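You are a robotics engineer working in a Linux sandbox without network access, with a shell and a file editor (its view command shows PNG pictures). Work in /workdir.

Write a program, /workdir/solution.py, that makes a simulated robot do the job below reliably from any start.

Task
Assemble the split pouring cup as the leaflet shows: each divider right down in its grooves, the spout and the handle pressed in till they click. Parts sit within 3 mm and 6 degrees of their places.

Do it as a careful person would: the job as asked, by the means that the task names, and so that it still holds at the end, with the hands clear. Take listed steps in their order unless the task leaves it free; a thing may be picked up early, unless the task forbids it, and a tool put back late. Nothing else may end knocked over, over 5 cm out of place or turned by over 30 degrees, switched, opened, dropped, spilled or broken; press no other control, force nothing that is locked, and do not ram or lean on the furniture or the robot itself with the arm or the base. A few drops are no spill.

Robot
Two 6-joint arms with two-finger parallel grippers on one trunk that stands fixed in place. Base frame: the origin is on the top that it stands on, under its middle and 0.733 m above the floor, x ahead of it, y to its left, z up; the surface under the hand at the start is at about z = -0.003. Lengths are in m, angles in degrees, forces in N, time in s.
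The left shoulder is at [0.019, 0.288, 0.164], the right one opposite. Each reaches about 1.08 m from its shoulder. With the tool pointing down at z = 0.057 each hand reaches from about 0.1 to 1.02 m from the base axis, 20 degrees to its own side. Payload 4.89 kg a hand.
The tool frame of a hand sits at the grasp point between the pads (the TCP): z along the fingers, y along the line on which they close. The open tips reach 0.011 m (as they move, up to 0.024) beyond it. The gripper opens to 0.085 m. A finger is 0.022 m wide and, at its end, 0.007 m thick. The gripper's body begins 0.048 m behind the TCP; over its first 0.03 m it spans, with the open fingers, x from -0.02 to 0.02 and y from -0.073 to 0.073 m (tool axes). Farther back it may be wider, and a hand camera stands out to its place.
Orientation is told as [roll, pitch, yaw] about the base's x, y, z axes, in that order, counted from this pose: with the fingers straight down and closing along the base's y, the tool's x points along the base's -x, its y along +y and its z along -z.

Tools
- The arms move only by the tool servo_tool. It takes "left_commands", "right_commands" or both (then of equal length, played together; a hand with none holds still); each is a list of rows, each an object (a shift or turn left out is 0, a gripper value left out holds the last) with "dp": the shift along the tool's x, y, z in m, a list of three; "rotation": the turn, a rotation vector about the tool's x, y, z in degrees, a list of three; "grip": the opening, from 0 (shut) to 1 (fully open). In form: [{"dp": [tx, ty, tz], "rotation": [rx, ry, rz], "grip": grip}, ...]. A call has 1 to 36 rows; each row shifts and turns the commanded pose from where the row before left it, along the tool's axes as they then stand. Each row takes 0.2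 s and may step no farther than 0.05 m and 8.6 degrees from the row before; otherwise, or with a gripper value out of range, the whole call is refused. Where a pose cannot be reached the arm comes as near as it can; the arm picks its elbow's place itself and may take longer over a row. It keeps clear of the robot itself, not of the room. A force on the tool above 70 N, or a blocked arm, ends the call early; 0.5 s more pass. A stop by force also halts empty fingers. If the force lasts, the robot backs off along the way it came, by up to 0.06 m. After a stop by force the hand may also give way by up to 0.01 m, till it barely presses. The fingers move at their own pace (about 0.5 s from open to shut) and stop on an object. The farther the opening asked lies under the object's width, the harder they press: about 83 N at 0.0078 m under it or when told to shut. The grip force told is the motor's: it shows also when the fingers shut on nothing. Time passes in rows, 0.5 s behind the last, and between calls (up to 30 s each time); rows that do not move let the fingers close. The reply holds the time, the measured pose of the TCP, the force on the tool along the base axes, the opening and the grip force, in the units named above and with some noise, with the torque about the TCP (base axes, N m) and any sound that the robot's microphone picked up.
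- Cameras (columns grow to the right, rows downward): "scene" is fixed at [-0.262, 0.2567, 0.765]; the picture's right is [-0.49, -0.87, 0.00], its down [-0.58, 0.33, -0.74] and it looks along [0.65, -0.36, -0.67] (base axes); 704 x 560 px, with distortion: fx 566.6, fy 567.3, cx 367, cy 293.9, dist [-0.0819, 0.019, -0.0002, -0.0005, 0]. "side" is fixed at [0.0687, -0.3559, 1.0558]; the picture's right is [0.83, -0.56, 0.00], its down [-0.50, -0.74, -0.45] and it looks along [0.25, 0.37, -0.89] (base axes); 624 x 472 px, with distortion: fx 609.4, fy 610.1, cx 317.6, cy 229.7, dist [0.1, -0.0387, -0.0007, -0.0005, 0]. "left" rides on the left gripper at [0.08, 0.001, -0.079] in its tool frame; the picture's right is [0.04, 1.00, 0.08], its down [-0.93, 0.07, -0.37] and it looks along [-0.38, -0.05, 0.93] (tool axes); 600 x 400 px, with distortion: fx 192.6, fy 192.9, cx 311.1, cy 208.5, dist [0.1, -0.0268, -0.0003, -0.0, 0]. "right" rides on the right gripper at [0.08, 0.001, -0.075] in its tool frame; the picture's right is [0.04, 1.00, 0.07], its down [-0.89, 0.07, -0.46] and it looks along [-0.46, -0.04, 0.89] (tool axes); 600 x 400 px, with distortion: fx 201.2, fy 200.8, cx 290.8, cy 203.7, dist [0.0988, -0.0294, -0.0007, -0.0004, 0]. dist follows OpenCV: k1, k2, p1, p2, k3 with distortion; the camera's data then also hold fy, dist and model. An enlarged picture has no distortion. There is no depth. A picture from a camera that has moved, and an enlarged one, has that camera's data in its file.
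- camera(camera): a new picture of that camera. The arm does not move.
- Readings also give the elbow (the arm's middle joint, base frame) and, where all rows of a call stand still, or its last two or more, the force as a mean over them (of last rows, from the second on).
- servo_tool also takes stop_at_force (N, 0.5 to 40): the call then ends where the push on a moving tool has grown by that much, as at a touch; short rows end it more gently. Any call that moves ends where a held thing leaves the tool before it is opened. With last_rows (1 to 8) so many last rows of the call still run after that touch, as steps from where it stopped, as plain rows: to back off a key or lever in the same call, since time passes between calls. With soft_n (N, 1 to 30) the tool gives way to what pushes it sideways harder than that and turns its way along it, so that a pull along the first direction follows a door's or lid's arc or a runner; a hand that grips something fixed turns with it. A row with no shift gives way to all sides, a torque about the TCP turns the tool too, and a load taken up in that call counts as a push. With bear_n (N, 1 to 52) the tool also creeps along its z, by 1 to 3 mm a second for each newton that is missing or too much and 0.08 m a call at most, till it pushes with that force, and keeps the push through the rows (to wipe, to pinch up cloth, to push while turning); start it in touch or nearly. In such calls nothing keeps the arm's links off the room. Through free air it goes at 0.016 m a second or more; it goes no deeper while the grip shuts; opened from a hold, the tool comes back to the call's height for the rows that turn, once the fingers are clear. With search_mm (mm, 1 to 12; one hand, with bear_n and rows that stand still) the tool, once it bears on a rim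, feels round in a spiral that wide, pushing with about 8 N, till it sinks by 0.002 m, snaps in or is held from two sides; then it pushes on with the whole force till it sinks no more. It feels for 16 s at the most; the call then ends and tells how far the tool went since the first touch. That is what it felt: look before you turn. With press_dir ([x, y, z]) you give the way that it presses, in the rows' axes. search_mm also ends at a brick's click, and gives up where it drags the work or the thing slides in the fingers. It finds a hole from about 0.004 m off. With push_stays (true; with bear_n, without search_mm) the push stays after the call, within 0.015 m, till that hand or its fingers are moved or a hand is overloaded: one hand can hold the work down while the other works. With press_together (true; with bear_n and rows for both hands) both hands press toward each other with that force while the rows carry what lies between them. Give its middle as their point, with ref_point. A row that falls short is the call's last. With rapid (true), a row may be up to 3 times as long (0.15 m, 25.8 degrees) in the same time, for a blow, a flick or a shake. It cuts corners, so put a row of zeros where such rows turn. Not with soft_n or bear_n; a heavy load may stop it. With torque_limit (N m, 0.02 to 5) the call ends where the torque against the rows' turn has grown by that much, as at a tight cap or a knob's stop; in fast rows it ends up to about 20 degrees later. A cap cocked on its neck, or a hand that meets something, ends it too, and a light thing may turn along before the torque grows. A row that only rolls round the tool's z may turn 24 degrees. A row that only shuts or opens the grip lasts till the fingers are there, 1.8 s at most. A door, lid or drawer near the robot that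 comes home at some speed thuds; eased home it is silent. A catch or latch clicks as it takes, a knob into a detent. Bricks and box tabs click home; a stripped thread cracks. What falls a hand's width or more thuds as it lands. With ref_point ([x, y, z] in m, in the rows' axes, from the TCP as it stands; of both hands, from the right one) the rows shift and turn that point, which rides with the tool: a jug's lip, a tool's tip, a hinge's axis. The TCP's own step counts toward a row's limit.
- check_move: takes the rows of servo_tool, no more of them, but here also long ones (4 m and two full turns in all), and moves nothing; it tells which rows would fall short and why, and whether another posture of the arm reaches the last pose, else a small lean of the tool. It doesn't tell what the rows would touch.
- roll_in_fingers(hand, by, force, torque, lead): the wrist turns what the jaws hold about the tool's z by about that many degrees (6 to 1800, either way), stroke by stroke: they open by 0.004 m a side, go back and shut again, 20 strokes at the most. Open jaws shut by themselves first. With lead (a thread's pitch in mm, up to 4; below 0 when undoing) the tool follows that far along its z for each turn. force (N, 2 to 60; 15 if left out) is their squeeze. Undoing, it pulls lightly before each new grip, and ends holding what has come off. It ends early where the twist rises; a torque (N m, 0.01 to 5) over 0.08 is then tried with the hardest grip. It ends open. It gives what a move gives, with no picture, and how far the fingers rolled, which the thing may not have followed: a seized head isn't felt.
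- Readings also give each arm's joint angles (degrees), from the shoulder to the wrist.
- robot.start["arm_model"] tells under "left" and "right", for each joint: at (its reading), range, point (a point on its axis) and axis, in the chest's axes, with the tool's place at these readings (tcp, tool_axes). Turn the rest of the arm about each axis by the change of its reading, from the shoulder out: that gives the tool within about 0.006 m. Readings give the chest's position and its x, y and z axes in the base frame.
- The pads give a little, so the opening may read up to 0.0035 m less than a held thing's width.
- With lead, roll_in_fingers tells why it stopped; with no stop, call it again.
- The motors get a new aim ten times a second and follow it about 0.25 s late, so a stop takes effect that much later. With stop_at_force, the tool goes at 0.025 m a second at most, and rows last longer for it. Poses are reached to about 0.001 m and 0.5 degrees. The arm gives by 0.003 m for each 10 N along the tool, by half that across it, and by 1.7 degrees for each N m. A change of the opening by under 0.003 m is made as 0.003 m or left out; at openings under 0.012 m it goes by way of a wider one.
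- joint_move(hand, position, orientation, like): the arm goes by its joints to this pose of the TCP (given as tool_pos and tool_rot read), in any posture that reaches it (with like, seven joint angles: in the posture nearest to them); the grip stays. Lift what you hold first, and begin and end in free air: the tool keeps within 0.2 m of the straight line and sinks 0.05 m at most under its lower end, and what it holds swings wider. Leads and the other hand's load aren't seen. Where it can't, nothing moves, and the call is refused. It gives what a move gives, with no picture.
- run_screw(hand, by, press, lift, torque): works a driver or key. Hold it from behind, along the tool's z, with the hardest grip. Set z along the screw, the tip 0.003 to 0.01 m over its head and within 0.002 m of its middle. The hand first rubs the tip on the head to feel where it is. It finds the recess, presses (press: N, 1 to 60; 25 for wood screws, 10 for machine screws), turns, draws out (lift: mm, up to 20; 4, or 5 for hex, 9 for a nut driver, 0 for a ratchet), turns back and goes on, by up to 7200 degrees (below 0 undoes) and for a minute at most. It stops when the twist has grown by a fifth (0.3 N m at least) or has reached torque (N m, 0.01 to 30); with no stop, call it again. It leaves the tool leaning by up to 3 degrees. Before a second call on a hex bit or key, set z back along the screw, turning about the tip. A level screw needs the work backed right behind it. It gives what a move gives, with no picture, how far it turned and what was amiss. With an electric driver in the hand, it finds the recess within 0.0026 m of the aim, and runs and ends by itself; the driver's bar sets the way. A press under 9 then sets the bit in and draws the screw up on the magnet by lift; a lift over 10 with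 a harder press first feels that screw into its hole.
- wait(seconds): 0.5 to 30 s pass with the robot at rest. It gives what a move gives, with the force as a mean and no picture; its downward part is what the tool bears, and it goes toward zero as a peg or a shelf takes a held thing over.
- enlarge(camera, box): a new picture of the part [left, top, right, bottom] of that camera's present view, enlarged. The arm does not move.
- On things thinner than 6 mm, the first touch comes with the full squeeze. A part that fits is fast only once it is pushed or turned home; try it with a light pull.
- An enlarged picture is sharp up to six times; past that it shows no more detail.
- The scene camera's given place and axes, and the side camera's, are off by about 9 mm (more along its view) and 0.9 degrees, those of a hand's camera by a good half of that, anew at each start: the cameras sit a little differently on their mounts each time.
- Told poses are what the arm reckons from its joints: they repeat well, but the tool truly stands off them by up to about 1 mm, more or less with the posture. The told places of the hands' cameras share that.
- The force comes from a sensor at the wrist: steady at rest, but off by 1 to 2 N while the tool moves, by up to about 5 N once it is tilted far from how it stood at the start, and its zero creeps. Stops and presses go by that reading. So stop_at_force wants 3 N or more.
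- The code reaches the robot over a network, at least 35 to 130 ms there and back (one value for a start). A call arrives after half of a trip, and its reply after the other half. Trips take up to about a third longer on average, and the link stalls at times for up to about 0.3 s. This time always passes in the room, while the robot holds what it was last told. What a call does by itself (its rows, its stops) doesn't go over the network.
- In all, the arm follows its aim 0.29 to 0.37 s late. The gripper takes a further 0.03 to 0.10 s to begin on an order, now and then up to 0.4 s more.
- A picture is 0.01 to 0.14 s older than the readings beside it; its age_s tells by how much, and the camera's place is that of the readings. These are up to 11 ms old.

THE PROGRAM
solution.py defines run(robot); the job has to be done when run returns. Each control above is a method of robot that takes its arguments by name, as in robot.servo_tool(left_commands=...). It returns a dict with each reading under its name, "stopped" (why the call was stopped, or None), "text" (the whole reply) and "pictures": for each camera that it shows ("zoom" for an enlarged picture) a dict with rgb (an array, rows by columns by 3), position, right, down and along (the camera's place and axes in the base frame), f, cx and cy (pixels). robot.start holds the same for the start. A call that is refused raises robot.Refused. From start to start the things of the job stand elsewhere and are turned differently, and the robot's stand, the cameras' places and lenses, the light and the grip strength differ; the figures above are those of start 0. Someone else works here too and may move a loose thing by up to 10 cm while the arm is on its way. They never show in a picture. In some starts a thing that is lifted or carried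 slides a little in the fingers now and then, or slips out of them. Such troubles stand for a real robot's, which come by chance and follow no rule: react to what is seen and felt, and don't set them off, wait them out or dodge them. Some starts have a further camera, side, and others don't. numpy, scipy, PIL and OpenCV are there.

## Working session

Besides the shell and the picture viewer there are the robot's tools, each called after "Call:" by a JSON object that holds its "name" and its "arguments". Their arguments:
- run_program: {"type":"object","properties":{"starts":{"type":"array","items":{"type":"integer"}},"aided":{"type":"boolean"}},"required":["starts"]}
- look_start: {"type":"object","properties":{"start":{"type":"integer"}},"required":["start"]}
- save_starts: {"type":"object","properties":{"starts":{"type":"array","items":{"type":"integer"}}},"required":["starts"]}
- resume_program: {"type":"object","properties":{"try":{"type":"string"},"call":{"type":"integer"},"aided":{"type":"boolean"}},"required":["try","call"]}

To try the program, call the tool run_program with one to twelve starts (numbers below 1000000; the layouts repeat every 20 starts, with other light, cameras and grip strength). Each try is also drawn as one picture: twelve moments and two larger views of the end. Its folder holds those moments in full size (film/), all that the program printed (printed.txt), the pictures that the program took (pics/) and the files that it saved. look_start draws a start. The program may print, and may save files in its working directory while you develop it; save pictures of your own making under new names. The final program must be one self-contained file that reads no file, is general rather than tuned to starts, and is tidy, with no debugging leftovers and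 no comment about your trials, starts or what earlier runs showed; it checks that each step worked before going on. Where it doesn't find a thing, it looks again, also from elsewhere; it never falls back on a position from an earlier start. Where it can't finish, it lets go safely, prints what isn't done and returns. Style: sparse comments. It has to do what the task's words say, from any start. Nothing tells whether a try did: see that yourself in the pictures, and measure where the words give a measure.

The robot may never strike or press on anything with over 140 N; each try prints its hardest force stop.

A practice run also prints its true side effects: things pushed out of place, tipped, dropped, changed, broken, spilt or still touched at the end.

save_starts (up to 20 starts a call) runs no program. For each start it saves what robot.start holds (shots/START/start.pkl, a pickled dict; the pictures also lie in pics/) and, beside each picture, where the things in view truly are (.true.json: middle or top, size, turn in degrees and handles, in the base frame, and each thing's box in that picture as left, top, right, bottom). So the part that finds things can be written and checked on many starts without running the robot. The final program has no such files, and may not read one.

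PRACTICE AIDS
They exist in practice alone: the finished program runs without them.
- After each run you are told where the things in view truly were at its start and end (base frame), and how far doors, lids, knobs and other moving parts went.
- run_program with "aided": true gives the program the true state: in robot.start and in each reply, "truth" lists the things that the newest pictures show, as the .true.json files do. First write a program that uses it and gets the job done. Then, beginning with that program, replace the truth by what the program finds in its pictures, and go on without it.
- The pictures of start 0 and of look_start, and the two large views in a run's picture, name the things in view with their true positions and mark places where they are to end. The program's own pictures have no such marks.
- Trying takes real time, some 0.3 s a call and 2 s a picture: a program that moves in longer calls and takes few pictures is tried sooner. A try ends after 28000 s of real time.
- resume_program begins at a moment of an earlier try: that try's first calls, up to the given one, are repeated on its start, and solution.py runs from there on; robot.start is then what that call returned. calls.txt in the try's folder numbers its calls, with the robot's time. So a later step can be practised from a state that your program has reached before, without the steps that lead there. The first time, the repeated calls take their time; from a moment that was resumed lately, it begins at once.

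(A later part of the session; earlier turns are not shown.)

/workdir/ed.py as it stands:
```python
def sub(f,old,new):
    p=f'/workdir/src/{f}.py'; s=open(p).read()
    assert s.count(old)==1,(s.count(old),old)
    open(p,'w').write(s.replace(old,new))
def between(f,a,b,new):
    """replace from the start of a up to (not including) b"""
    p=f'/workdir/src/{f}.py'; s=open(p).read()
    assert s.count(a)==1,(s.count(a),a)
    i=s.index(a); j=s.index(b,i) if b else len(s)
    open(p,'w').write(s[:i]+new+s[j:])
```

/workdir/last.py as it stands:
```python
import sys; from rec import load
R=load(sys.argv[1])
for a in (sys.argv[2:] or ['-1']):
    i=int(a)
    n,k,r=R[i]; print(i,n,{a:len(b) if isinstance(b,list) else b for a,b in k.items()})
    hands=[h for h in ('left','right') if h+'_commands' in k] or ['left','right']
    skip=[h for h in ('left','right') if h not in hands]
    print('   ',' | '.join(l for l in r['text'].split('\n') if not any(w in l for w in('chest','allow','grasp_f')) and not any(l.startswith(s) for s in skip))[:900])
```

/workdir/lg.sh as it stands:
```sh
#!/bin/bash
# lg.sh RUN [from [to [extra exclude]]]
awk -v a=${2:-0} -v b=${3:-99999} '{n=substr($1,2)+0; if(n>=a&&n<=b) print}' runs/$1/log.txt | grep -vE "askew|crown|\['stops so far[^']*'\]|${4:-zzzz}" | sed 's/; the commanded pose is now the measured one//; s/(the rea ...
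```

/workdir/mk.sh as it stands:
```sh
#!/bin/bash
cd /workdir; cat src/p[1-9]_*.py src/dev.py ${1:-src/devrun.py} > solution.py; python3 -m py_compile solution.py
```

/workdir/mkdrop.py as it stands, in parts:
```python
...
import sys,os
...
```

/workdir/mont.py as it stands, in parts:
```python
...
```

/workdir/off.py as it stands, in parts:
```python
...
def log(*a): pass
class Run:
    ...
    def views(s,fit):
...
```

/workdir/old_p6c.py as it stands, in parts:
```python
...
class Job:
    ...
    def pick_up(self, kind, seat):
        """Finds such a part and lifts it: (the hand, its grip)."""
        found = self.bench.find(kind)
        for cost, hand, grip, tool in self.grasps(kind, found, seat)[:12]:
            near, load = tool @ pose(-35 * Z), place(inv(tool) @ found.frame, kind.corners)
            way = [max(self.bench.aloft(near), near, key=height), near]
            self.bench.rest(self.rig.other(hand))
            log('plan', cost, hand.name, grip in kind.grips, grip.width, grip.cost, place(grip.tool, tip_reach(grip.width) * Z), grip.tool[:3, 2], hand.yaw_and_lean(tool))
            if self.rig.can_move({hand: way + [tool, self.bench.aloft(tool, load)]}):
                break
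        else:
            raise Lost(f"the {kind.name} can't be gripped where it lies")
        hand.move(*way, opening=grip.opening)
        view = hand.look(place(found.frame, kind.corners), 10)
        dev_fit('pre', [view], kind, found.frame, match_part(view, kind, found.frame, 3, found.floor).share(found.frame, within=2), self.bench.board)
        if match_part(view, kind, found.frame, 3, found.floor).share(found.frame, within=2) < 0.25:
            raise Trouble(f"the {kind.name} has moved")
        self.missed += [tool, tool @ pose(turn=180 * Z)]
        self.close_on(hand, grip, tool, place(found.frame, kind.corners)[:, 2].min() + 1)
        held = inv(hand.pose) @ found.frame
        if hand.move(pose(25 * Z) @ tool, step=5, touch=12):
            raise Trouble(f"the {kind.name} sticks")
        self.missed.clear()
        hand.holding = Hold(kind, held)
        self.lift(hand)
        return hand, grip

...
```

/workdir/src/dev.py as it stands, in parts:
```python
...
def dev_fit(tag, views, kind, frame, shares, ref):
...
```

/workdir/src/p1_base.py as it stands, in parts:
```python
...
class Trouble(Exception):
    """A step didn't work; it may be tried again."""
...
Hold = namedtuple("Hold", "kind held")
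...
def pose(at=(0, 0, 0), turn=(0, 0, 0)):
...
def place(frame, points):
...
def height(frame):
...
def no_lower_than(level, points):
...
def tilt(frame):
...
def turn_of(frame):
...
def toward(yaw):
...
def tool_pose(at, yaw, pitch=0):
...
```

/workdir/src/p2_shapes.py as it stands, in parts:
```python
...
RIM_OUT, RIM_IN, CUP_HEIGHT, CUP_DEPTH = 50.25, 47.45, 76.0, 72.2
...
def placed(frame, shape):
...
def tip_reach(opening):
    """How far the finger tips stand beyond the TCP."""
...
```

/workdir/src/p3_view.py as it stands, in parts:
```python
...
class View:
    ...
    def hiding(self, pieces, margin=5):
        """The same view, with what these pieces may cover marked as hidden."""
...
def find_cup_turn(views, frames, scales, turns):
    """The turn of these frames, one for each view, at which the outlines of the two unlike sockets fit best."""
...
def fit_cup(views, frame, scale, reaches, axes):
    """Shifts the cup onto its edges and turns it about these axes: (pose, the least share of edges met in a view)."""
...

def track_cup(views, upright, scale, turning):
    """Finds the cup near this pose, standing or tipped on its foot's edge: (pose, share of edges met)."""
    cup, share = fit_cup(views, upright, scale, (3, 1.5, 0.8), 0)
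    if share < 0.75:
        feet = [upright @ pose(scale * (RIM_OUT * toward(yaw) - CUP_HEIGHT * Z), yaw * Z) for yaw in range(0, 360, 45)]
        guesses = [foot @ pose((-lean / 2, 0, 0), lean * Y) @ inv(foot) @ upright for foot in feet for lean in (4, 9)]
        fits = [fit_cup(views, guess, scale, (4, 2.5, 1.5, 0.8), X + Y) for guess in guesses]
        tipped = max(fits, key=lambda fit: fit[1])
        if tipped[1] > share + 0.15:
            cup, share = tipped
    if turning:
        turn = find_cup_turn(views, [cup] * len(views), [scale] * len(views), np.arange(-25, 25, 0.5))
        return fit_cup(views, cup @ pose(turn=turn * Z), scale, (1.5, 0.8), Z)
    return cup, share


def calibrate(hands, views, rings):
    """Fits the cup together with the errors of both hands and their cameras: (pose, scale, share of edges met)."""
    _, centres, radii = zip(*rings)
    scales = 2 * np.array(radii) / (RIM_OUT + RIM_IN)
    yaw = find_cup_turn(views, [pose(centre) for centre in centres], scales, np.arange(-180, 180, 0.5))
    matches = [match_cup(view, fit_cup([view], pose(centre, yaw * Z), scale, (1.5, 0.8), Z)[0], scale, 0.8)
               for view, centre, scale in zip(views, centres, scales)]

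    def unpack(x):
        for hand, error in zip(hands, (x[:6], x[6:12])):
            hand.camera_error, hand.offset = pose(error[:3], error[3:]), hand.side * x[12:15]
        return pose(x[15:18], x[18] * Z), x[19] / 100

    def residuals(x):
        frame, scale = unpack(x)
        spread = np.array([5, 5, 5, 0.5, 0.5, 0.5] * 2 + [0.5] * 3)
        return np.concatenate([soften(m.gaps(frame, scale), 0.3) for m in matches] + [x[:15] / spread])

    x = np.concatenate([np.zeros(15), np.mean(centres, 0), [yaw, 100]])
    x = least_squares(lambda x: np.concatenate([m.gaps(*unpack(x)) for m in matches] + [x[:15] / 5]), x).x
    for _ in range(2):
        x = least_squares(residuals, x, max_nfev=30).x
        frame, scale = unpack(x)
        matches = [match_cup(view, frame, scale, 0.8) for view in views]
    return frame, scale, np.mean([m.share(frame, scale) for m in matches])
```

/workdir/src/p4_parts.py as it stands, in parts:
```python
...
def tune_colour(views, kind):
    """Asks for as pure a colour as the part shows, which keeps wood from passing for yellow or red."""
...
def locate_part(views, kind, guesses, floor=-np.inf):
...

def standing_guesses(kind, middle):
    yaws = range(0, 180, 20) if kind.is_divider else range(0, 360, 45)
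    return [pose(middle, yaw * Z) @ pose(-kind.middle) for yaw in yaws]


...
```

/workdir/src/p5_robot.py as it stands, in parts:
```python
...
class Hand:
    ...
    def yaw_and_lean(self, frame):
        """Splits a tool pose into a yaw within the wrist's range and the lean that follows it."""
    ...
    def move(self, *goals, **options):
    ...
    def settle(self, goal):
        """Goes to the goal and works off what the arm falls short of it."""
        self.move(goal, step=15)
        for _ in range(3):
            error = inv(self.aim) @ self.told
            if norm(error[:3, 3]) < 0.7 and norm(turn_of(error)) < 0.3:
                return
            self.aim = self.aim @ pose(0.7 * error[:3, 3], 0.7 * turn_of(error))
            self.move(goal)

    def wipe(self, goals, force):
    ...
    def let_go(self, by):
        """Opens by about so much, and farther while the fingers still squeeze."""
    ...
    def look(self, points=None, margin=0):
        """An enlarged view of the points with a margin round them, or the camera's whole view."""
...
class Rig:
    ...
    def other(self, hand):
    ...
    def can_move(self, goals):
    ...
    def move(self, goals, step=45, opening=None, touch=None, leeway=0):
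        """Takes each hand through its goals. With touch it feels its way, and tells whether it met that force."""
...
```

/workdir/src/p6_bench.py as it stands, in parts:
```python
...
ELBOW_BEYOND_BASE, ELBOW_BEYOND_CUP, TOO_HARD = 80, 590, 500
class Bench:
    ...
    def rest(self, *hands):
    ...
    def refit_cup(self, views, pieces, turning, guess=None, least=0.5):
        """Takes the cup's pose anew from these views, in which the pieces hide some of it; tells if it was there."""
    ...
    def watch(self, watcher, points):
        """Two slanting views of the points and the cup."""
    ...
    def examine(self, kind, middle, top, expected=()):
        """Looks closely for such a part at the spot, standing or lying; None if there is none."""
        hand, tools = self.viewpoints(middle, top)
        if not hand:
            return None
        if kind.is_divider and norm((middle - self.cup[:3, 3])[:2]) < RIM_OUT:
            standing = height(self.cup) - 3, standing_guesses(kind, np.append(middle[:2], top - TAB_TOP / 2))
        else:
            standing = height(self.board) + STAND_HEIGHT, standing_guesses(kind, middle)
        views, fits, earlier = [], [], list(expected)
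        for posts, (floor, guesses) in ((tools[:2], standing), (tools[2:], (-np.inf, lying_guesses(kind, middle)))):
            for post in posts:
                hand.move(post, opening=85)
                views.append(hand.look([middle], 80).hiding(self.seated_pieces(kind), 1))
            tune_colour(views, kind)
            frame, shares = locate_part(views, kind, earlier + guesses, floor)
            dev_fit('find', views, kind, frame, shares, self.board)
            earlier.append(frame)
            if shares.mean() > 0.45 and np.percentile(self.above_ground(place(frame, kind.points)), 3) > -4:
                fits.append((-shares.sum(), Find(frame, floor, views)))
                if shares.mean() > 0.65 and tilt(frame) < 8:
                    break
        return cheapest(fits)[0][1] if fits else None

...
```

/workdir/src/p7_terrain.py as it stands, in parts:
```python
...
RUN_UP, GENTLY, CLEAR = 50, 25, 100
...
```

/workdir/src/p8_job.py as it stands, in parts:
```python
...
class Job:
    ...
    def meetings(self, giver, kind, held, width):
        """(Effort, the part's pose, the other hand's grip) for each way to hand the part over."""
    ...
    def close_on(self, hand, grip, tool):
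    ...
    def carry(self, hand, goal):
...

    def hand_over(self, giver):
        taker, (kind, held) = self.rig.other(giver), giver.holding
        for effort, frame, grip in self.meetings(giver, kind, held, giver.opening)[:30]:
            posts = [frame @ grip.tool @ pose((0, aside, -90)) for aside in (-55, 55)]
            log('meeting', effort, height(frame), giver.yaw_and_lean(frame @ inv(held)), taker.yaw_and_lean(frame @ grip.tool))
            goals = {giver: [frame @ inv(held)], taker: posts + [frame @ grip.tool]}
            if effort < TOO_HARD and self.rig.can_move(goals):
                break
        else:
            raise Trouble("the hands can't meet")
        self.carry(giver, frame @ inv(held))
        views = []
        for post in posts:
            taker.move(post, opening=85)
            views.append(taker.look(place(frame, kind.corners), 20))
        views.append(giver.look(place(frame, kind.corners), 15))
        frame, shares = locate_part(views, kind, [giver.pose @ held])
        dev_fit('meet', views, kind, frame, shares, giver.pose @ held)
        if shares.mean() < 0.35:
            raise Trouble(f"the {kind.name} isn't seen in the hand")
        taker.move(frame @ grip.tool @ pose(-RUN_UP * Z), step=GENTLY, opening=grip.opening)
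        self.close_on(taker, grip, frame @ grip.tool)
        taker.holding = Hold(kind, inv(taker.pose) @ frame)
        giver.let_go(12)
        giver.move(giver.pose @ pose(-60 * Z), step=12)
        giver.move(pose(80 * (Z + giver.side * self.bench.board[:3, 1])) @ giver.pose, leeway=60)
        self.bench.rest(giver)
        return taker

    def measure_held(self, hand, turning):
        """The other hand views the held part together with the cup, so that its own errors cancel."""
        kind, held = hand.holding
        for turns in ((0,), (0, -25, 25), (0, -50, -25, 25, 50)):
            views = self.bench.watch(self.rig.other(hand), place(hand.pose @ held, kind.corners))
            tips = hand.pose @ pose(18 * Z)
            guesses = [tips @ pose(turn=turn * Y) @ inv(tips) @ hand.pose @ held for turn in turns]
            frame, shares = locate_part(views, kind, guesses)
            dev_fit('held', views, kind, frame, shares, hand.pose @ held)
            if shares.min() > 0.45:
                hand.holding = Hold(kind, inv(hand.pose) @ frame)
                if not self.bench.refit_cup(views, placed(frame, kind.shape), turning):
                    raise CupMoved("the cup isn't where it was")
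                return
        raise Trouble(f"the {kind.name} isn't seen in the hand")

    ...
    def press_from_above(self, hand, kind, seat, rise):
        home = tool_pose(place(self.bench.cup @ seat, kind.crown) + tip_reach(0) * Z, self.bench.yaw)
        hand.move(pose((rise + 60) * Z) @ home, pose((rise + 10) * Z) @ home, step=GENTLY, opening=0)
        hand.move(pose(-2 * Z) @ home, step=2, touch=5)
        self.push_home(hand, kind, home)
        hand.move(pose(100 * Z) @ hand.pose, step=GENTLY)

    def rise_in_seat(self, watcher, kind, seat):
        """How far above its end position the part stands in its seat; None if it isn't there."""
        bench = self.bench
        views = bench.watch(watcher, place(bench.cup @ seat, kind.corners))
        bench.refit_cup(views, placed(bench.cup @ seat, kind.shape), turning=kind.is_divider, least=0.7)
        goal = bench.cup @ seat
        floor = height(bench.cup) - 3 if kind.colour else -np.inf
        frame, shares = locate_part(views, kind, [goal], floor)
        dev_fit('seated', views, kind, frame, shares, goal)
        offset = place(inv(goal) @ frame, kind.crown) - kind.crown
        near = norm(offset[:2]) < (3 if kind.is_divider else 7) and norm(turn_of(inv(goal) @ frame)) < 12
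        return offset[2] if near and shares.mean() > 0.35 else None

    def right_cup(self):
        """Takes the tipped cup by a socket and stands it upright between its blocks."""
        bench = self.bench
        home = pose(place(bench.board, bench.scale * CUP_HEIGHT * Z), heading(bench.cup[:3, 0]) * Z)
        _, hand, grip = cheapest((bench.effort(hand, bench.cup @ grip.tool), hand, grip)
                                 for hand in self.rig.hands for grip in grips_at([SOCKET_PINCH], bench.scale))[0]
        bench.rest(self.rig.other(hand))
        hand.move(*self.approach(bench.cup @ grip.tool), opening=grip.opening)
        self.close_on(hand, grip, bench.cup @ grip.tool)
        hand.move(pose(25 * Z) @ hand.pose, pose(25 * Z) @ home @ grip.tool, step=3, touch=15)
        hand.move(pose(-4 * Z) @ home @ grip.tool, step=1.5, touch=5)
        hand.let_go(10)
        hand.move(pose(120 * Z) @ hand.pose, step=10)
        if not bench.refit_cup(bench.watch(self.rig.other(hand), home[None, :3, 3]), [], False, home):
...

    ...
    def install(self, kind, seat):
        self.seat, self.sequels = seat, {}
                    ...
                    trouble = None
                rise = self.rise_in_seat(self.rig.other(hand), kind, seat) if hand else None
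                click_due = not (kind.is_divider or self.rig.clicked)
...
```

View /workdir/v/a.png

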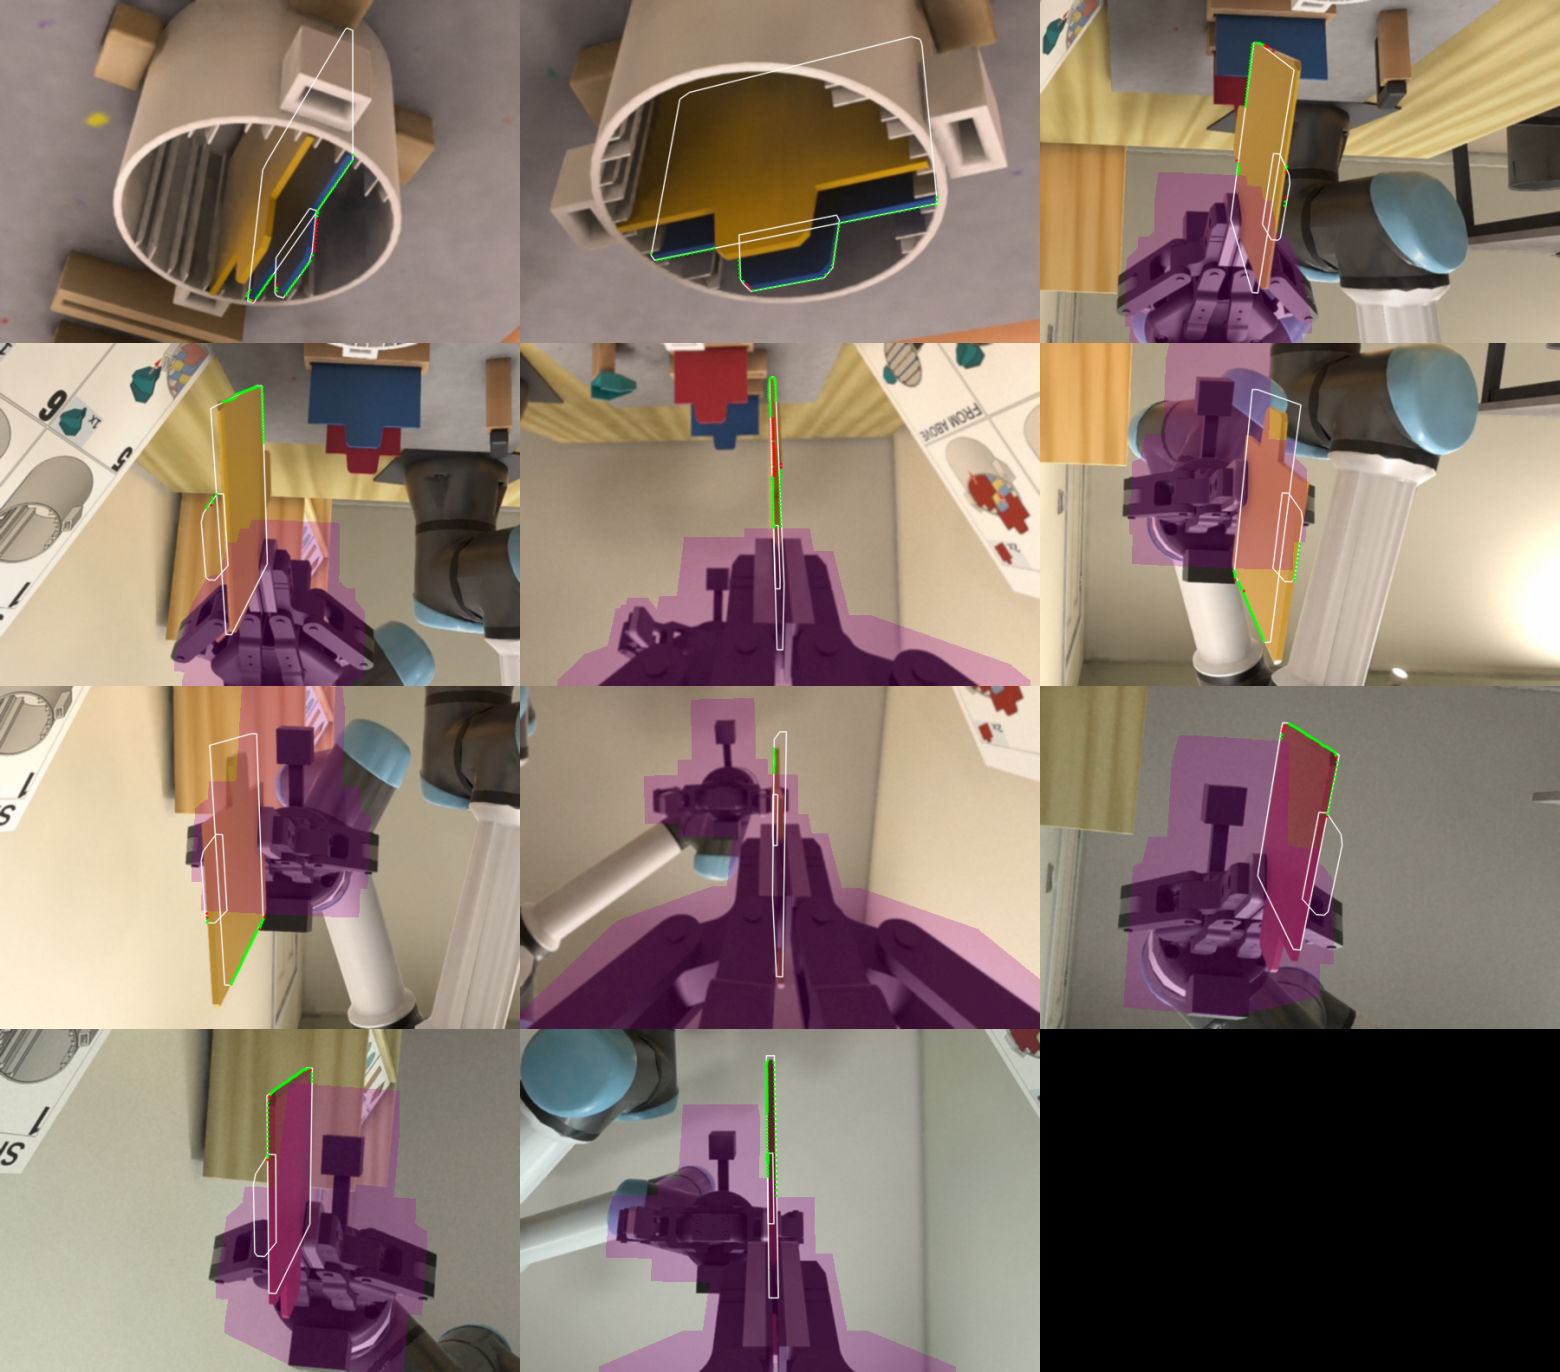

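```bash
cd /workdir && cat off.py; cat > t11.py <<'E'
from off import *
import glob,os
from multiprocessing import Pool
def quarter(kind, frame):
    c=pose(kind.depth/2*Z)
    return [frame@c@pose(turn=t*Y)@inv(c) for t in (0,90,180,270)]
def job(run):
    try: d=Run(run)
    except Exception as e: return []
    out=[]
    for f in d.fits:
        if f['tag']!='meet' or 'divider' not in f['name']: continue
        k=d.kinds[f['name']]; s=f"{run} {f['calls'][-1]} {f['name'][:4]} old {np.round(f['shares'],2)}"
        for bare in (0,1):
            vs=d.views(f)
            tune_colour(vs,k)
            if bare:
                for v in vs[:2]: v.hidden=v.hidden*0
            fr,sh=locate_part(vs,k,quarter(k,f['ref']))
            s+=f" | {np.round(sh,2)} turn {turn_of(inv(f['ref'])@fr)[1]:.0f}"
        out.append(s)
    return out
runs=[os.path.basename(r) for r in sorted(glob.glob('runs/02[0-5]_*')) if 'meet ' in open(r+'/log.txt').read()] if 1 else []
with Pool(6) as p:
    for o in p.map(job,runs):
        for l in o: print(l)
E
sed -i "s/if 'meet ' in open/if os.path.exists(r+'\/log.txt') and 'meet ' in open/" t11.py; time python3 t11.py
```

```text
"""offline helpers: rebuild the views of a recorded fit"""
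import pickle,os,types,glob,sys
for f in sorted(glob.glob('src/p[1-9]_*.py')): exec(open(f).read())
from mont import mont
np.set_printoptions(precision=2, suppress=True, linewidth=200, legacy='1.25')
def log(*a): pass
class Run:
    def __init__(s,run):
        s.name=run; s.__dict__.update(pickle.load(open(f'runs/{run}/cal.pkl','rb')))
        s.hands={k:types.SimpleNamespace(**v) for k,v in s.hands.items()}
        s.R=[]
        with open(f'runs/{run}/record.pkl','rb') as f:
            while True:
                try: s.R.append(pickle.load(f))
                except EOFError: break
        s.fits=pickle.load(open(f'runs/{run}/fits.pkl','rb')) if os.path.exists(f'runs/{run}/fits.pkl') else []
        s.kinds={k.name:k for k,_ in leaflet_steps(s.scale)}
    def view(s,i):
        n,k,r=s.R[i]; p=dict(r['pictures']['zoom']); p['rgb']=cv2.imdecode(p['rgb'],1)
        return View(p,s.hands[k['camera']])
    def views(s,fit):
        V=[s.view(i) for i in fit['calls']]
        for v,h in zip(V,fit['hidden']): v.hidden=np.unpackbits(h)[:v.grey.size].reshape(v.grey.shape).astype(np.float32)
        return V
def bgr(v): return np.ascontiguousarray(v.rgb[...,::-1].clip(0,255).astype(np.uint8))
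def overlay(v,k,f,reach=1,crop=None,floor=-1e9):
    im=bgr(v); im[v.hidden>0]=im[v.hidden>0]//4*3+np.array([40,0,40],np.uint8)
    for p in k.shape:
        cv2.polylines(im,[cv2.convexHull((v.project(place(f,p))*8).astype(np.int32))],True,(255,255,255),1,cv2.LINE_AA,3)
    m=match_part(v,k,f,reach,floor)
    for p,g in zip(m.pixels,m.gaps(f)): cv2.circle(im,tuple((p*8).astype(int)),8,(0,255,0) if abs(g)<0.6 else (0,0,255),-1,cv2.LINE_AA,3)
    if crop:
        c=v.project(place(f,k.middle)); im=cv2.getRectSubPix(im,(crop,crop),tuple(map(float,np.clip(c,0,v.size-1))))
    return im
def grey3(a): return cv2.cvtColor((np.clip(a,0,1)*255).astype(np.uint8),cv2.COLOR_GRAY2BGR)
020_start1 353 medi old [1.   0.99 0.98] | [1.   0.99 0.98] turn -1 | [0.86 0.85 0.95] turn -1
020_start15 269 medi old [0.92 0.98 0.43] | [0.92 0.98 0.43] turn -0 | [0.79 0.92 0.43] turn -0
020_start7 103 wide old [0.88 0.96 0.98] | [0.88 0.96 0.98] turn 0 | [0.81 0.78 0.99] turn 0
020_start7 214 medi old [1.   0.97 0.93] | [1.   0.97 0.93] turn 0 | [0.89 0.78 0.54] turn 0
020_start7 478 medi old [0.94 0.98 0.95] | [0.94 0.98 0.95] turn -0 | [0.79 0.9  0.93] turn -0
020_start9 135 wide old [0.7  0.82 0.98] | [0.75 0.62 0.98] turn 0 | [0.48 0.49 0.98] turn 0
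020_start9 281 medi old [0.99 0.81 1.  ] | [0.99 0.81 1.  ] turn -1 | [0.76 0.55 1.  ] turn -1
020_start9 482 medi old [0.92 0.97 0.95] | [0.92 0.97 0.95] turn 0 | [0.7  0.83 0.94] turn 0
024_start0 229 wide old [0.82 0.97 0.98] | [0.81 0.96 0.96] turn 0 | [0.63 0.86 0.97] turn -0
024_start0 489 medi old [0.82 0.99 0.96] | [0.82 0.99 0.96] turn 0 | [0.58 0.73 0.95] turn 0
024_start0 739 narr old [0.73 0.76 0.78] | [0.72 0.76 0.73] turn 0 | [0.67 0.63 0.6 ] turn 0
024_start10 230 wide old [0.98 0.66 0.9 ] | [0.99 0.68 0.9 ] turn 0 | [0.73 0.69 0.9 ] turn 0
024_start10 409 medi old [0.96 0.98 0.97] | [0.96 0.98 0.97] turn 0 | [0.82 0.9  0.96] turn 0
024_start14 100 wide old [1.   0.85 0.96] | [1.   0.88 0.97] turn 0 | [0.6  0.81 0.97] turn 0
024_start14 210 medi old [0.94 0.89 0.98] | [0.94 0.89 0.98] turn 1 | [0.85 0.55 0.98] turn 1
024_start14 432 narr old [0.86 0.98 1.  ] | [0.9 1.  1. ] turn 0 | [0.58 0.73 1.  ] turn 0
024_start16 105 wide old [0.74 0.41 0.98] | [0.79 0.52 0.98] turn -1 | [0.51 0.5  0.98] turn -1
024_start16 254 medi old [0.85 0.96 0.96] | [0.85 0.96 0.96] turn -0 | [0.66 0.84 0.96] turn -0
024_start16 422 medi old [0.97 0.98 0.91] | [0.97 0.98 0.91] turn -0 | [0.85 0.75 0.89] turn -0
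024_start16 620 narr old [0.98 0.83 1.  ] | [0.99 0.69 1.  ] turn -1 | [0.72 0.44 1.  ] turn -1
024_start18 140 wide old [0.92 0.71 0.99] | [0.91 0.51 0.99] turn 0 | [0.74 0.59 0.99] turn 0
024_start18 320 medi old [0.74 0.92 0.99] | [0.74 0.92 0.99] turn -0 | [0.68 0.72 0.99] turn -0
024_start18 575 narr old [0.68 0.82 0.96] | [1. 1. 1.] turn -86 | [0.86 0.85 1.  ] turn -87
024_start18 793 narr old [0.91 0.64 1.  ] | [0.9  0.52 1.  ] turn -0 | [0.64 0.58 0.98] turn 0
024_start5 382 narr old [0.74 0.86 0.91] | [0.74 0.76 0.9 ] turn 1 | [0.78 0.83 0.47] turn 0
025_start120 151 wide old [0.28 0.45 0.56] | [0.85 0.21 0.41] turn 87 | [0.67 0.44 0.72] turn -2
025_start120 204 wide old [0.43 0.43 0.14] | [0.95 0.83 0.6 ] turn -93 | [0.89 0.58 0.65] turn -92
025_start120 252 wide old [0.67 0.84 0.85] | [0.63 0.84 0.81] turn -0 | [0.57 0.72 0.81] turn -0
025_start126 264 medi old [0.95 0.78 0.2 ] | [0.95 0.78 0.2 ] turn 0 | [0.82 0.7  0.24] turn 1
real	1m16.103s
user	2m13.618s
sys	0m2.211s
```

```bash
cd /workdir && python3 - <<'E'
import re,glob,numpy as np
S=[];H=[]
for f in sorted(glob.glob('/workdir/runs/02[1-5]_*/log.txt')):
    L=open(f).read().split('\n')
    for i,l in enumerate(L):
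        if 'cup moved' in l:
            s=float(l.split()[-1])
            if 'seated' in L[i+1]:
                sh=np.array(re.search(r'\[([\d. ]+)\] d',L[i+1])[1].split(),float)
                if sh.mean()>.5:
                    S.append(s)
                    if s<.75: print(f.split('/')[-2],re.sub(r'\s+',' ',l),'|',re.sub(r'\s+',' ',L[i+1])[6:80])
            else:
                H.append(s)
                if s<.7: print('HELD',f.split('/')[-2],re.sub(r'\s+',' ',l),'|',re.sub(r'\s+',' ',L[i-1])[6:50])
print(len(S),np.percentile(S,[0,1,5,50]),len(H),np.percentile(H,[0,1,5,50]))
E
```

```text
HELD 021_start105 [82] cup moved [-0.47 0.29 -1.44] [ 0.83 -1.13 -0.1 ] 0.635 | eld wide divider right [0.7 0.86] d [0.9 0.2
021_start106 [405] cup moved [0.54 0.37 0.24] [ 0. 0. -0.] 0.667 | seated handle left [0.79 0.87] d [ 0.5 -0.9 1.2] r [ 0.4 -0. 0.5]
HELD 021_start107 [392] cup moved [0.11 0.62 0.2 ] [ 0. 0. -0.] 0.631 | held handle left [1. 0.94] d [-0. -0.1 0.2] 
021_start107 [410] cup moved [-0.27 0.05 0.23] [ 0. 0. -0.] 0.653 | seated handle left [0.78 0.84] d [ 0.1 -0.3 -0.2] r [-0.3 0.1 -0.4]
HELD 021_start110 [196] cup moved [ 0.33 -0.26 0.02] [ 0.42 -0.88 -0.46] 0.675 | held medium divider left [0.97 0.98] d [0.6 
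021_start110 [227] cup moved [-0.28 1.37 0.4 ] [0. 0. 1.09] 0.64 | seated medium divider left [0.83 0.96] d [1.4 0.5 1.5] r [0.8 0.7 1.8]
HELD 022_start114 [265] cup moved [-0.13 0.46 1.22] [0. 0. 0.34] 0.675 | held narrow divider right [0.97 0.92] d [-1.
HELD 024_start14 [595] cup moved [ 0.2 -0.19 -0.3 ] [ 0. 0. -0.09] 0.671 | held spout right [0.94 0.98] d [-0.1 0. 0.3]
HELD 024_start14 [606] cup moved [-0.47 0.14 -0.04] [ 0. 0. -0.] 0.652 | held spout right [0.94 0.95] d [-0.2 -0. -0.
024_start14 [621] cup moved [-0.07 0.26 0.25] [ 0. 0. -0.] 0.734 | seated spout right [0.63 0.93] d [-0. 0.2 0.4] r [-0. 0.1 0.1]
HELD 024_start18 [993] cup moved [-0.04 -0.27 -0.18] [-0. -0. 0.] 0.655 | held handle left [1. 1.] d [ 0.1 0.3 -0.5] r
HELD 025_start120 [605] cup moved [-0.24 0.04 -0.44] [ 0. 0. -0.] 0.688 | held handle left [1. 0.99] d [ 0.3 0.5 -0.3]
025_start126 [147] cup moved [ 1.52 -0.47 -0.23] [0. 0. 1.03] 0.437 | seated medium divider right [0.69 0.84] d [-1.5 -2.3 1.7] r [0.6 0.2 1.1]
025_start126 [421] cup moved [-0.29 -0.92 -0.6 ] [-0.2 -0.54 -0.05] 0.568 | seated narrow divider right [0.85 0.91] d [-0.4 2.1 -0. ] r [ 1.4 0.1 -0.2
025_start130 [286] cup moved [-1.03 0.17 -0.12] [ 0. 0. -0.26] 0.644 | seated narrow divider right [0.85 0.88] d [-0.2 1.1 0.2] r [ 0.2 0.1 -0.4]
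299 [0.437   0.64392 0.8119  0.915  ] 590 [0.631   0.675   0.79945 0.919  ]
```

```bash
cd /workdir && cat > t12.py <<'E'
from off import *
for run,call in (('025_start126',147),('025_start126',421),('025_start130',286),('021_start110',227),('021_start106',405)):
    d=Run(run); i=[j for j,f in enumerate(d.fits) if f['calls'][-1]<=call][-1]; f=d.fits[i]
    cup=f['cup']; k=d.kinds[f['name']]
    pieces=placed(f['ref'],k.shape)+[place(cup@s,p) for n,s in f['seated'] for p in d.kinds[n].shape]
    vs=[v.hiding([no_lower_than(height(cup)-5,p) for p in pieces]) for v in d.views(f)]
    print(run,call,f['calls'],[d.R[c][2].get('time_s') for c in f['calls']])
    for name,V in (('0',vs[:1]),('1',vs[1:]),('both',vs)):
        c,s=fit_cup(V,cup,d.scale,(3,3,1.5,0.8),0); c,s=fit_cup(V,c,d.scale,(1.5,0.8),Z)
        print('  ',name,(inv(cup)@c)[:3,3],turn_of(inv(cup)@c),round(s,2))
    nxt=[g for g in d.fits[i+1:] if g['tag']=='held'][:1]
    for g in nxt: print('   next',(inv(cup)@g['cup'])[:3,3],turn_of(inv(cup)@g['cup']))
E
python3 t12.py; ./lg.sh 025_start126 135 147; python3 last.py 025_start126 138 139 140 141 142 143 144 145 146 | cut -c1-170
```

```text
025_start126 147 [143, 146] [None, None]
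   0 [ 1.44  0.02 -0.73] [0.   0.   1.09] 0.92
   1 [ 1.42 -0.04  0.59] [0.   0.   1.08] 0.87
   both [ 1.52 -0.45 -0.22] [0.   0.   1.03] 0.43
   next [0. 0. 0.] [0. 0. 0.]
025_start126 421 [417, 420] [None, None]
   0 [-0.94  0.04 -1.83] [ 0.    0.   -0.15] 0.93
   1 [-1.21  0.22 -0.68] [ 0.    0.   -0.21] 0.93
   both [-0.33 -0.88 -0.55] [ 0.    0.   -0.31] 0.62
   next [0. 0. 0.] [ 0.  0. -0.]
025_start130 286 [282, 285] [None, None]
   0 [-0.61 -0.11  1.23] [ 0.    0.   -0.19] 0.92
   1 [-0.68 -0.03  0.04] [ 0.    0.   -0.19] 0.96
   both [-1.02  0.17 -0.11] [ 0.    0.   -0.26] 0.64
   next [-0.  0.  0.] [0. 0. 0.]
021_start110 227 [223, 226] [None, None]
   0 [-0.28  1.36  0.27] [0.   0.   1.07] 0.93
   1 [-0.36  0.82  0.96] [0.   0.   0.92] 0.89
   both [-0.29  1.36  0.4 ] [0.   0.   1.08] 0.64
   next [0. 0. 0.] [0. 0. 0.]
021_start106 405 [401, 404] [None, None]
   0 [ 0.53  0.06 -0.04] [ 0.    0.   -1.58] 0.93
   1 [0.81 0.92 0.74] [0.   0.   0.31] 0.65
   both [0.59 0.53 0.29] [ 0.    0.   -1.59] 0.65
[135] push 5.0 0.622 [-1.9 2.4 12.5]
[137] released 5.3 0.0 [-0.2 0.2 -0.2]
[147] cup moved [ 1.52 -0.47 -0.23] [0. 0. 1.03] 0.437
[147] seated medium right [0.69 0.84] d [-1.5 -2.3 1.7] r [0.6 0.2 1.1]
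[147] lumps medium [(14127, 3, -312, 53), (1201, 1, 234, -2)]
138 servo_tool {'left_commands': 5}
    time_s: 193.3 | left_tool_pos: [0.3346, -0.0403, 0.1253] | left_tool_rot: [0.7, -0.4, -79.8] | left_force: [-0.4, 0.1, -1.2] | left_wrist_torque: [-0.04, -0.05, -0.01
139 servo_tool {'left_commands': 7}
    time_s: 195.4 | left_tool_pos: [0.3346, -0.0401, 0.1503] | left_tool_rot: [0.7, -0.5, -79.8] | left_force: [-0.2, -0.4, -0.4] | left_wrist_torque: [0.05, -0.02, -0.02
140 servo_tool {'left_commands': 3}
    time_s: 196.8 | left_tool_pos: [0.3346, -0.0401, 0.2354] | left_tool_rot: [0.7, -0.5, -79.8] | left_force: [-0.6, 0.0, -0.4] | left_wrist_torque: [-0.03, -0.09, -0.01
141 check_move {'right_commands': 4}
    every row is in reach
142 servo_tool {'right_commands': 4}
    time_s: 198.4 | right_tool_pos: [0.4173, -0.1611, 0.227] | right_tool_rot: [0.2, -15.0, 122.0] | right_force: [0.1, -0.4, 0.9] | right_wrist_torque: [0.03, 0.0, 0.01]
143 enlarge {'camera': 'right', 'box': 4}
    4.80 times; it has an f, cx and cy of its own
144 check_move {'right_commands': 7}
    every row is in reach
145 servo_tool {'right_commands': 7}
    time_s: 200.7 | right_tool_pos: [0.478, -0.0634, 0.2271] | right_tool_rot: [0.3, -15.0, 168.2] | right_force: [-0.6, -0.6, -0.1] | right_wrist_torque: [0.08, -0.07, -
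146 enlarge {'camera': 'right', 'box': 4}
    5.81 times; it has an f, cx and cy of its own
```

```bash
cd /workdir && python3 - <<'E'
from ed import *
between('p3_view',"def track_cup(","def calibrate(",'''def cup_share(views, cup, scale):
    """The least share of the cup's edges that a view shows; the views may disagree by a millimetre."""
    return min(fit_cup([view], cup, scale, (1.2, 0.8), 0)[1] for view in views)


def track_cup(views, upright, scale, turning):
    """Finds the cup near this pose, standing or tipped on its foot's edge: (pose, share of edges met)."""
    cup, _ = fit_cup(views, upright, scale, (3, 1.5, 0.8), 0)
    share = cup_share(views, cup, scale)
    if share < 0.75:
        feet = [upright @ pose(scale * (RIM_OUT * toward(yaw) - CUP_HEIGHT * Z), yaw * Z) for yaw in range(0, 360, 45)]
        guesses = [foot @ pose((-lean / 2, 0, 0), lean * Y) @ inv(foot) @ upright for foot in feet for lean in (4, 9)]
        fits = [fit_cup(views, guess, scale, (4, 2.5, 1.5, 0.8), X + Y) for guess in guesses]
        tipped, _ = max(fits, key=lambda fit: fit[1])
        if cup_share(views, tipped, scale) > share + 0.12:
            cup = tipped
    if turning:
        turn = find_cup_turn(views, [cup] * len(views), [scale] * len(views), np.arange(-25, 25, 0.5))
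        cup, _ = fit_cup(views, cup @ pose(turn=turn * Z), scale, (1.5, 0.8), Z)
    return cup, cup_share(views, cup, scale)


''')
sub('p4_parts',"def standing_guesses(",'''def lookalikes(kind, frame):
    """The pose, and those that look like it while a divider's tab is hidden."""
    centre = pose(kind.depth / 2 * Z)
    return [frame @ centre @ pose(turn=turn * Y) @ inv(centre) for turn in range(0, 360, 90 if kind.is_divider else 360)]


def standing_guesses(''')
sub('p4_parts',"    return [frame @ centre @ pose(turn=turn * Y) @ inv(centre) for turn in range(0, 360, 90 if kind.is_divider else 360)]","    turns = (0, 90, 180, 270) if kind.is_divider else (0,)\n    return [frame @ centre @ pose(turn=turn * Y) @ inv(centre) for turn in turns]")
sub('p6_bench',"""            dev_fit('find', views""","""            if shares.mean() < 0.85:
                frame, shares = locate_part(views, kind, lookalikes(kind, frame), floor)
            dev_fit('find', views""")
sub('p5_robot','''        """Goes to the goal and works off what the arm falls short of it."""
        self.move(goal, step=15)
        for _ in range(3):
            error = inv(self.aim) @ self.told
            if norm(error[:3, 3]) < 0.7 and norm(turn_of(error)) < 0.3:
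                return
            self.aim = self.aim @ pose(0.7 * error[:3, 3], 0.7 * turn_of(error))
            self.move(goal)
''','''        """Feels its way to a goal close by and works off what the arm falls short of it."""
        error = np.eye(4)
        for _ in range(4):
            self.aim = self.aim @ pose(0.7 * error[:3, 3], 0.7 * turn_of(error))
            if self.move(goal, step=5, touch=8):
                raise Trouble("something is in the way")
            error = inv(self.aim) @ self.told
            if norm(error[:3, 3]) < 0.7 and norm(turn_of(error)) < 0.3:
                return
''')
between('p8_job',"    def hand_over(self","    def measure_held",'''    def present(self, giver):
        """Holds the part out to the other hand, which looks how it sits in the fingers: the grip for that hand."""
        taker, (kind, held) = self.rig.other(giver), giver.holding
        self.bench.rest(taker)
        for effort, frame, grip in self.meetings(giver, kind, held, giver.opening)[:30]:
            posts = [frame @ grip.tool @ pose((0, aside, -90)) for aside in (-55, 55)]
            log('meeting', effort, height(frame), giver.yaw_and_lean(frame @ inv(held)), taker.yaw_and_lean(frame @ grip.tool))
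            goals = {giver: [frame @ inv(held)], taker: posts + [frame @ grip.tool]}
            if effort < TOO_HARD and self.rig.can_move(goals):
                break
        else:
            raise Trouble("the hands can't meet")
        self.carry(giver, frame @ inv(held))
        views = []
        for post in posts:
            taker.move(post, opening=85)
            views.append(taker.look(place(frame, kind.corners), 20))
        views.append(giver.look(place(frame, kind.corners), 15))
        frame, shares = locate_part(views, kind, lookalikes(kind, giver.pose @ held))
        dev_fit('meet', views, kind, frame, shares, giver.pose @ held)
        if shares.mean() < 0.35:
            raise Trouble(f"the {kind.name} isn't seen in the hand")
        giver.holding = Hold(kind, inv(giver.pose) @ frame)
        return grip

    def hand_over(self, giver):
        taker, (kind, supposed) = self.rig.other(giver), giver.holding
        grip = self.present(giver)
        if norm(turn_of(inv(supposed) @ giver.holding.held)) > 20:
            grip = self.present(giver)
        frame = giver.pose @ giver.holding.held
        if self.bench.effort(taker, frame @ grip.tool) > TOO_HARD or not self.rig.can_move({taker: [frame @ grip.tool]}):
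            raise Trouble("the hands can't meet")
        taker.move(frame @ grip.tool @ pose(-RUN_UP * Z), step=GENTLY, opening=grip.opening)
        self.close_on(taker, grip, frame @ grip.tool)
        taker.holding = Hold(kind, inv(taker.pose) @ frame)
        giver.let_go(12)
        giver.move(giver.pose @ pose(-60 * Z), step=12)
        giver.move(pose(80 * (Z + giver.side * self.bench.board[:3, 1])) @ giver.pose, leeway=60)
        self.bench.rest(giver)
        return taker

''')
between('p8_job',"    def hand_over(self","        taker.move(frame @ grip.tool @ pose(-RUN_UP",'''    def hand_over(self, giver):
        for _ in range(3):
            kind, supposed = giver.holding
            grip = self.present(giver)
            if norm(turn_of(inv(supposed) @ giver.holding.held)) < 20:
                break
        else:
            raise Trouble(f"it isn't clear how the {kind.name} is held")
        taker, frame = self.rig.other(giver), giver.pose @ giver.holding.held
''')
between('p8_job',"    def rise_in_seat(self","    def right_cup",'''    def rise_in_seat(self, hand, kind, seat):
        """How far above its end position the part stands in its seat; None if neither hand sees it there."""
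        bench = self.bench
        for watcher in (self.rig.other(hand), hand):
            views = bench.watch(watcher, place(bench.cup @ seat, kind.corners))
            bench.refit_cup(views, placed(bench.cup @ seat, kind.shape), turning=kind.is_divider, least=0.6)
            goal = bench.cup @ seat
            floor = height(bench.cup) - 3 if kind.colour else -np.inf
            frame, shares = locate_part(views, kind, [goal], floor)
            dev_fit('seated', views, kind, frame, shares, goal)
            offset = place(inv(goal) @ frame, kind.crown) - kind.crown
            near = norm(offset[:2]) < (3 if kind.is_divider else 7) and norm(turn_of(inv(goal) @ frame)) < 12
            if near and shares.mean() > 0.35:
                return offset[2]
            bench.rest(watcher)
        return None

''')
sub('p8_job',"self.rise_in_seat(self.rig.other(hand), kind, seat)","self.rise_in_seat(hand, kind, seat)")
sub('p8_job',"""        home = tool_pose(place(self.bench.cup @ seat, kind.crown) + tip_reach(0) * Z, self.bench.yaw)
""","""        self.bench.rest(self.rig.other(hand))
        home = tool_pose(place(self.bench.cup @ seat, kind.crown) + tip_reach(0) * Z, self.bench.yaw)
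""")
E
python3 mkfinal.py; ./mk.sh
cat > t13.py <<'E'
from off import *
import re
from multiprocessing import Pool
def a(x):
    run,call=x; d=Run(run); f=[f for f in d.fits if f['calls'][-1]<=call and f['tag']=='find'][-1]; k=d.kinds[f['name']]; vs=d.views(f); tune_colour(vs,k)
    fr,sh=locate_part(vs,k,lookalikes(k,f['frame']))
    return f"find {run} {call} {np.round(f['shares'],2)} -> {sh} {turn_of(inv(f['frame'])@fr).round()}"
def b(x):
    run,call,prev=x; d=Run(run); i=[j for j,f in enumerate(d.fits) if f['calls'][-1]<=call and f['tag'] in('held','seated')][-1]; f=d.fits[i]
    if 'cup' not in f: return ''
    cup=[g['cup'] for g in d.fits[:i+1] if tilt(g['cup'])<.1][-1]; k=d.kinds[f['name']]
    pieces=placed(f['ref'] if f['tag']=='seated' else f['frame'],k.shape)+[place(cup@s,p) for n,s in f['seated'] for p in d.kinds[n].shape]
    vs=[v.hiding([no_lower_than(height(cup)-5,p) for p in pieces]) for v in d.views(f)]
    c,s=track_cup(vs,cup,d.scale,True)
    c2,s2=track_cup(vs,pose((25,18,0))@cup,d.scale,True)
    return f"cup {run} {call} was {prev} -> {turn_of(inv(cup)@c).round(1)} {s:.2f}; wrong place {s2:.2f}"
cases=[]
for f in sorted(glob.glob('runs/0[12]*_*/log.txt')):
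    n=0
    for l in open(f):
        m=re.match(r'\[(\d+)\] cup moved \[.*?\] \[(.*?)\] ([\d.]+)',l)
        if m:
            t=np.array(m[2].split(),float)
            if n<2 and ((norm(t[:2])>1 and float(m[3])>.55) or (f>'runs/021' and float(m[3])<.66)): n+=1; cases.append((f.split('/')[1],int(m[1]),f"{t.round(1)} {m[3]}"))
with Pool(4) as p:
    for l in p.map(a,[('025_start120',132),('025_start120',93),('025_start120',187),('024_start18',558),('024_start18',232),('024_start10',84)])+p.map(b,cases[-22:]):
        if l: print(l)
E
time python3 t13.py
```

```text
1743 lines; long: []
find 025_start120 132 [0.3  0.28 0.88] -> [0.42 0.2  1.  ] [  -0. -177.    0.]
find 025_start120 93 [0.13 0.22 0.97] -> [0.42 0.38 0.96] [  0. -75.  -0.]
find 025_start120 187 [0.61 0.5  0.99] -> [0.88 1.   0.37] [ -1. -90.   1.]
find 024_start18 558 [0.29 0.89 0.26] -> [0.3  0.94 0.24] [-1. -1.  0.]
find 024_start18 232 [0.76 0.74 0.96] -> [0.76 0.74 0.96] [-0. -0.  0.]
find 024_start10 84 [0.82 0.72 0.96] -> [0.82 0.72 0.96] [ 0.  0. -0.]
cup 021_start105 82 was [ 0.8 -1.1 -0.1] 0.635 -> [ 0.   0.  -0.1] 0.97; wrong place 0.09
cup 021_start105 101 was [-0.8  1.1  0.2] 0.933 -> [0. 0. 0.] 0.93; wrong place 0.14
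cup 021_start107 392 was [ 0.  0. -0.] 0.631 -> [ 0.   0.  -3.6] 0.65; wrong place 0.09
cup 021_start107 410 was [ 0.  0. -0.] 0.653 -> [ 0.   0.  -4.1] 0.69; wrong place 0.06
cup 021_start110 227 was [0.  0.  1.1] 0.64 -> [0.  0.  1.1] 0.91; wrong place 0.08
cup 024_start14 68 was [ 0.   0.  -0.1] 0.644 -> [ 0.   0.  -0.1] 0.65; wrong place 0.13
cup 024_start14 606 was [ 0.  0. -0.] 0.652 -> [0.  0.  0.2] 0.69; wrong place 0.10
cup 024_start18 993 was [-0. -0.  0.] 0.655 -> [-0.  -0.  -3.7] 0.63; wrong place 0.28
cup 025_start126 147 was [0. 0. 1.] 0.437 -> [0. 0. 1.] 0.87; wrong place 0.07
cup 025_start126 421 was [-0.2 -0.5 -0. ] 0.568 -> [ 0.   0.  -0.3] 0.93; wrong place 0.05
cup 025_start130 286 was [ 0.   0.  -0.3] 0.644 -> [ 0.   0.  -0.3] 0.92; wrong place 0.07
real	0m44.114s
user	1m19.728s
sys	0m1.144s
```

```bash
cd /workdir && cat > t14.py <<'E'
from off import *
from multiprocessing import Pool
def b(x):
    run,n,lean,yaw=x; d=Run(run); f=[f for f in d.fits if f['tag']=='seated'][n]; cup=f['cup']; k=d.kinds[f['name']]
    pieces=placed(f['ref'],k.shape)+[place(cup@s,p) for n,s in f['seated'] for p in d.kinds[n].shape]
    vs=[v.hiding([no_lower_than(height(cup)-5,p) for p in pieces]) for v in d.views(f)]
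    foot=pose(d.scale*(RIM_OUT*toward(yaw)-CUP_HEIGHT*Z),yaw*Z)
    up=cup@inv(foot@pose((-lean/3,0,0),lean*Y)@inv(foot))
    c,s=track_cup(vs,up,d.scale,True)
    return f"{lean}/{yaw}: tilt {tilt(c):.1f} off {norm((c-cup)[:3,3]):.1f} share {s:.2f}"
with Pool(4) as p: print('\n'.join(p.map(b,[(r,n,l,y) for r,n,y in (('025_start121',0,20),('025_start122',3,110),('025_start127',4,250)) for l in (3,5,8,11)])))
E
python3 t14.py; python3 mkdrop.py 'steps[:4]' "{'w':1,'m':0.5,'n':1}" 0.8 1.0
```

```text
3/20: tilt 0.1 off 0.0 share 0.92
5/20: tilt 0.1 off 0.0 share 0.92
8/20: tilt 0.0 off 0.0 share 0.91
11/20: tilt 0.1 off 0.0 share 0.91
3/110: tilt 0.2 off 0.0 share 0.90
5/110: tilt 0.2 off 0.0 share 0.89
8/110: tilt 0.2 off 0.0 share 0.90
11/110: tilt 0.2 off 0.0 share 0.90
3/250: tilt 0.1 off 0.1 share 0.93
5/250: tilt 0.1 off 0.1 share 0.93
8/250: tilt 0.1 off 0.1 share 0.93
11/250: tilt 0.2 off 0.1 share 0.93
```

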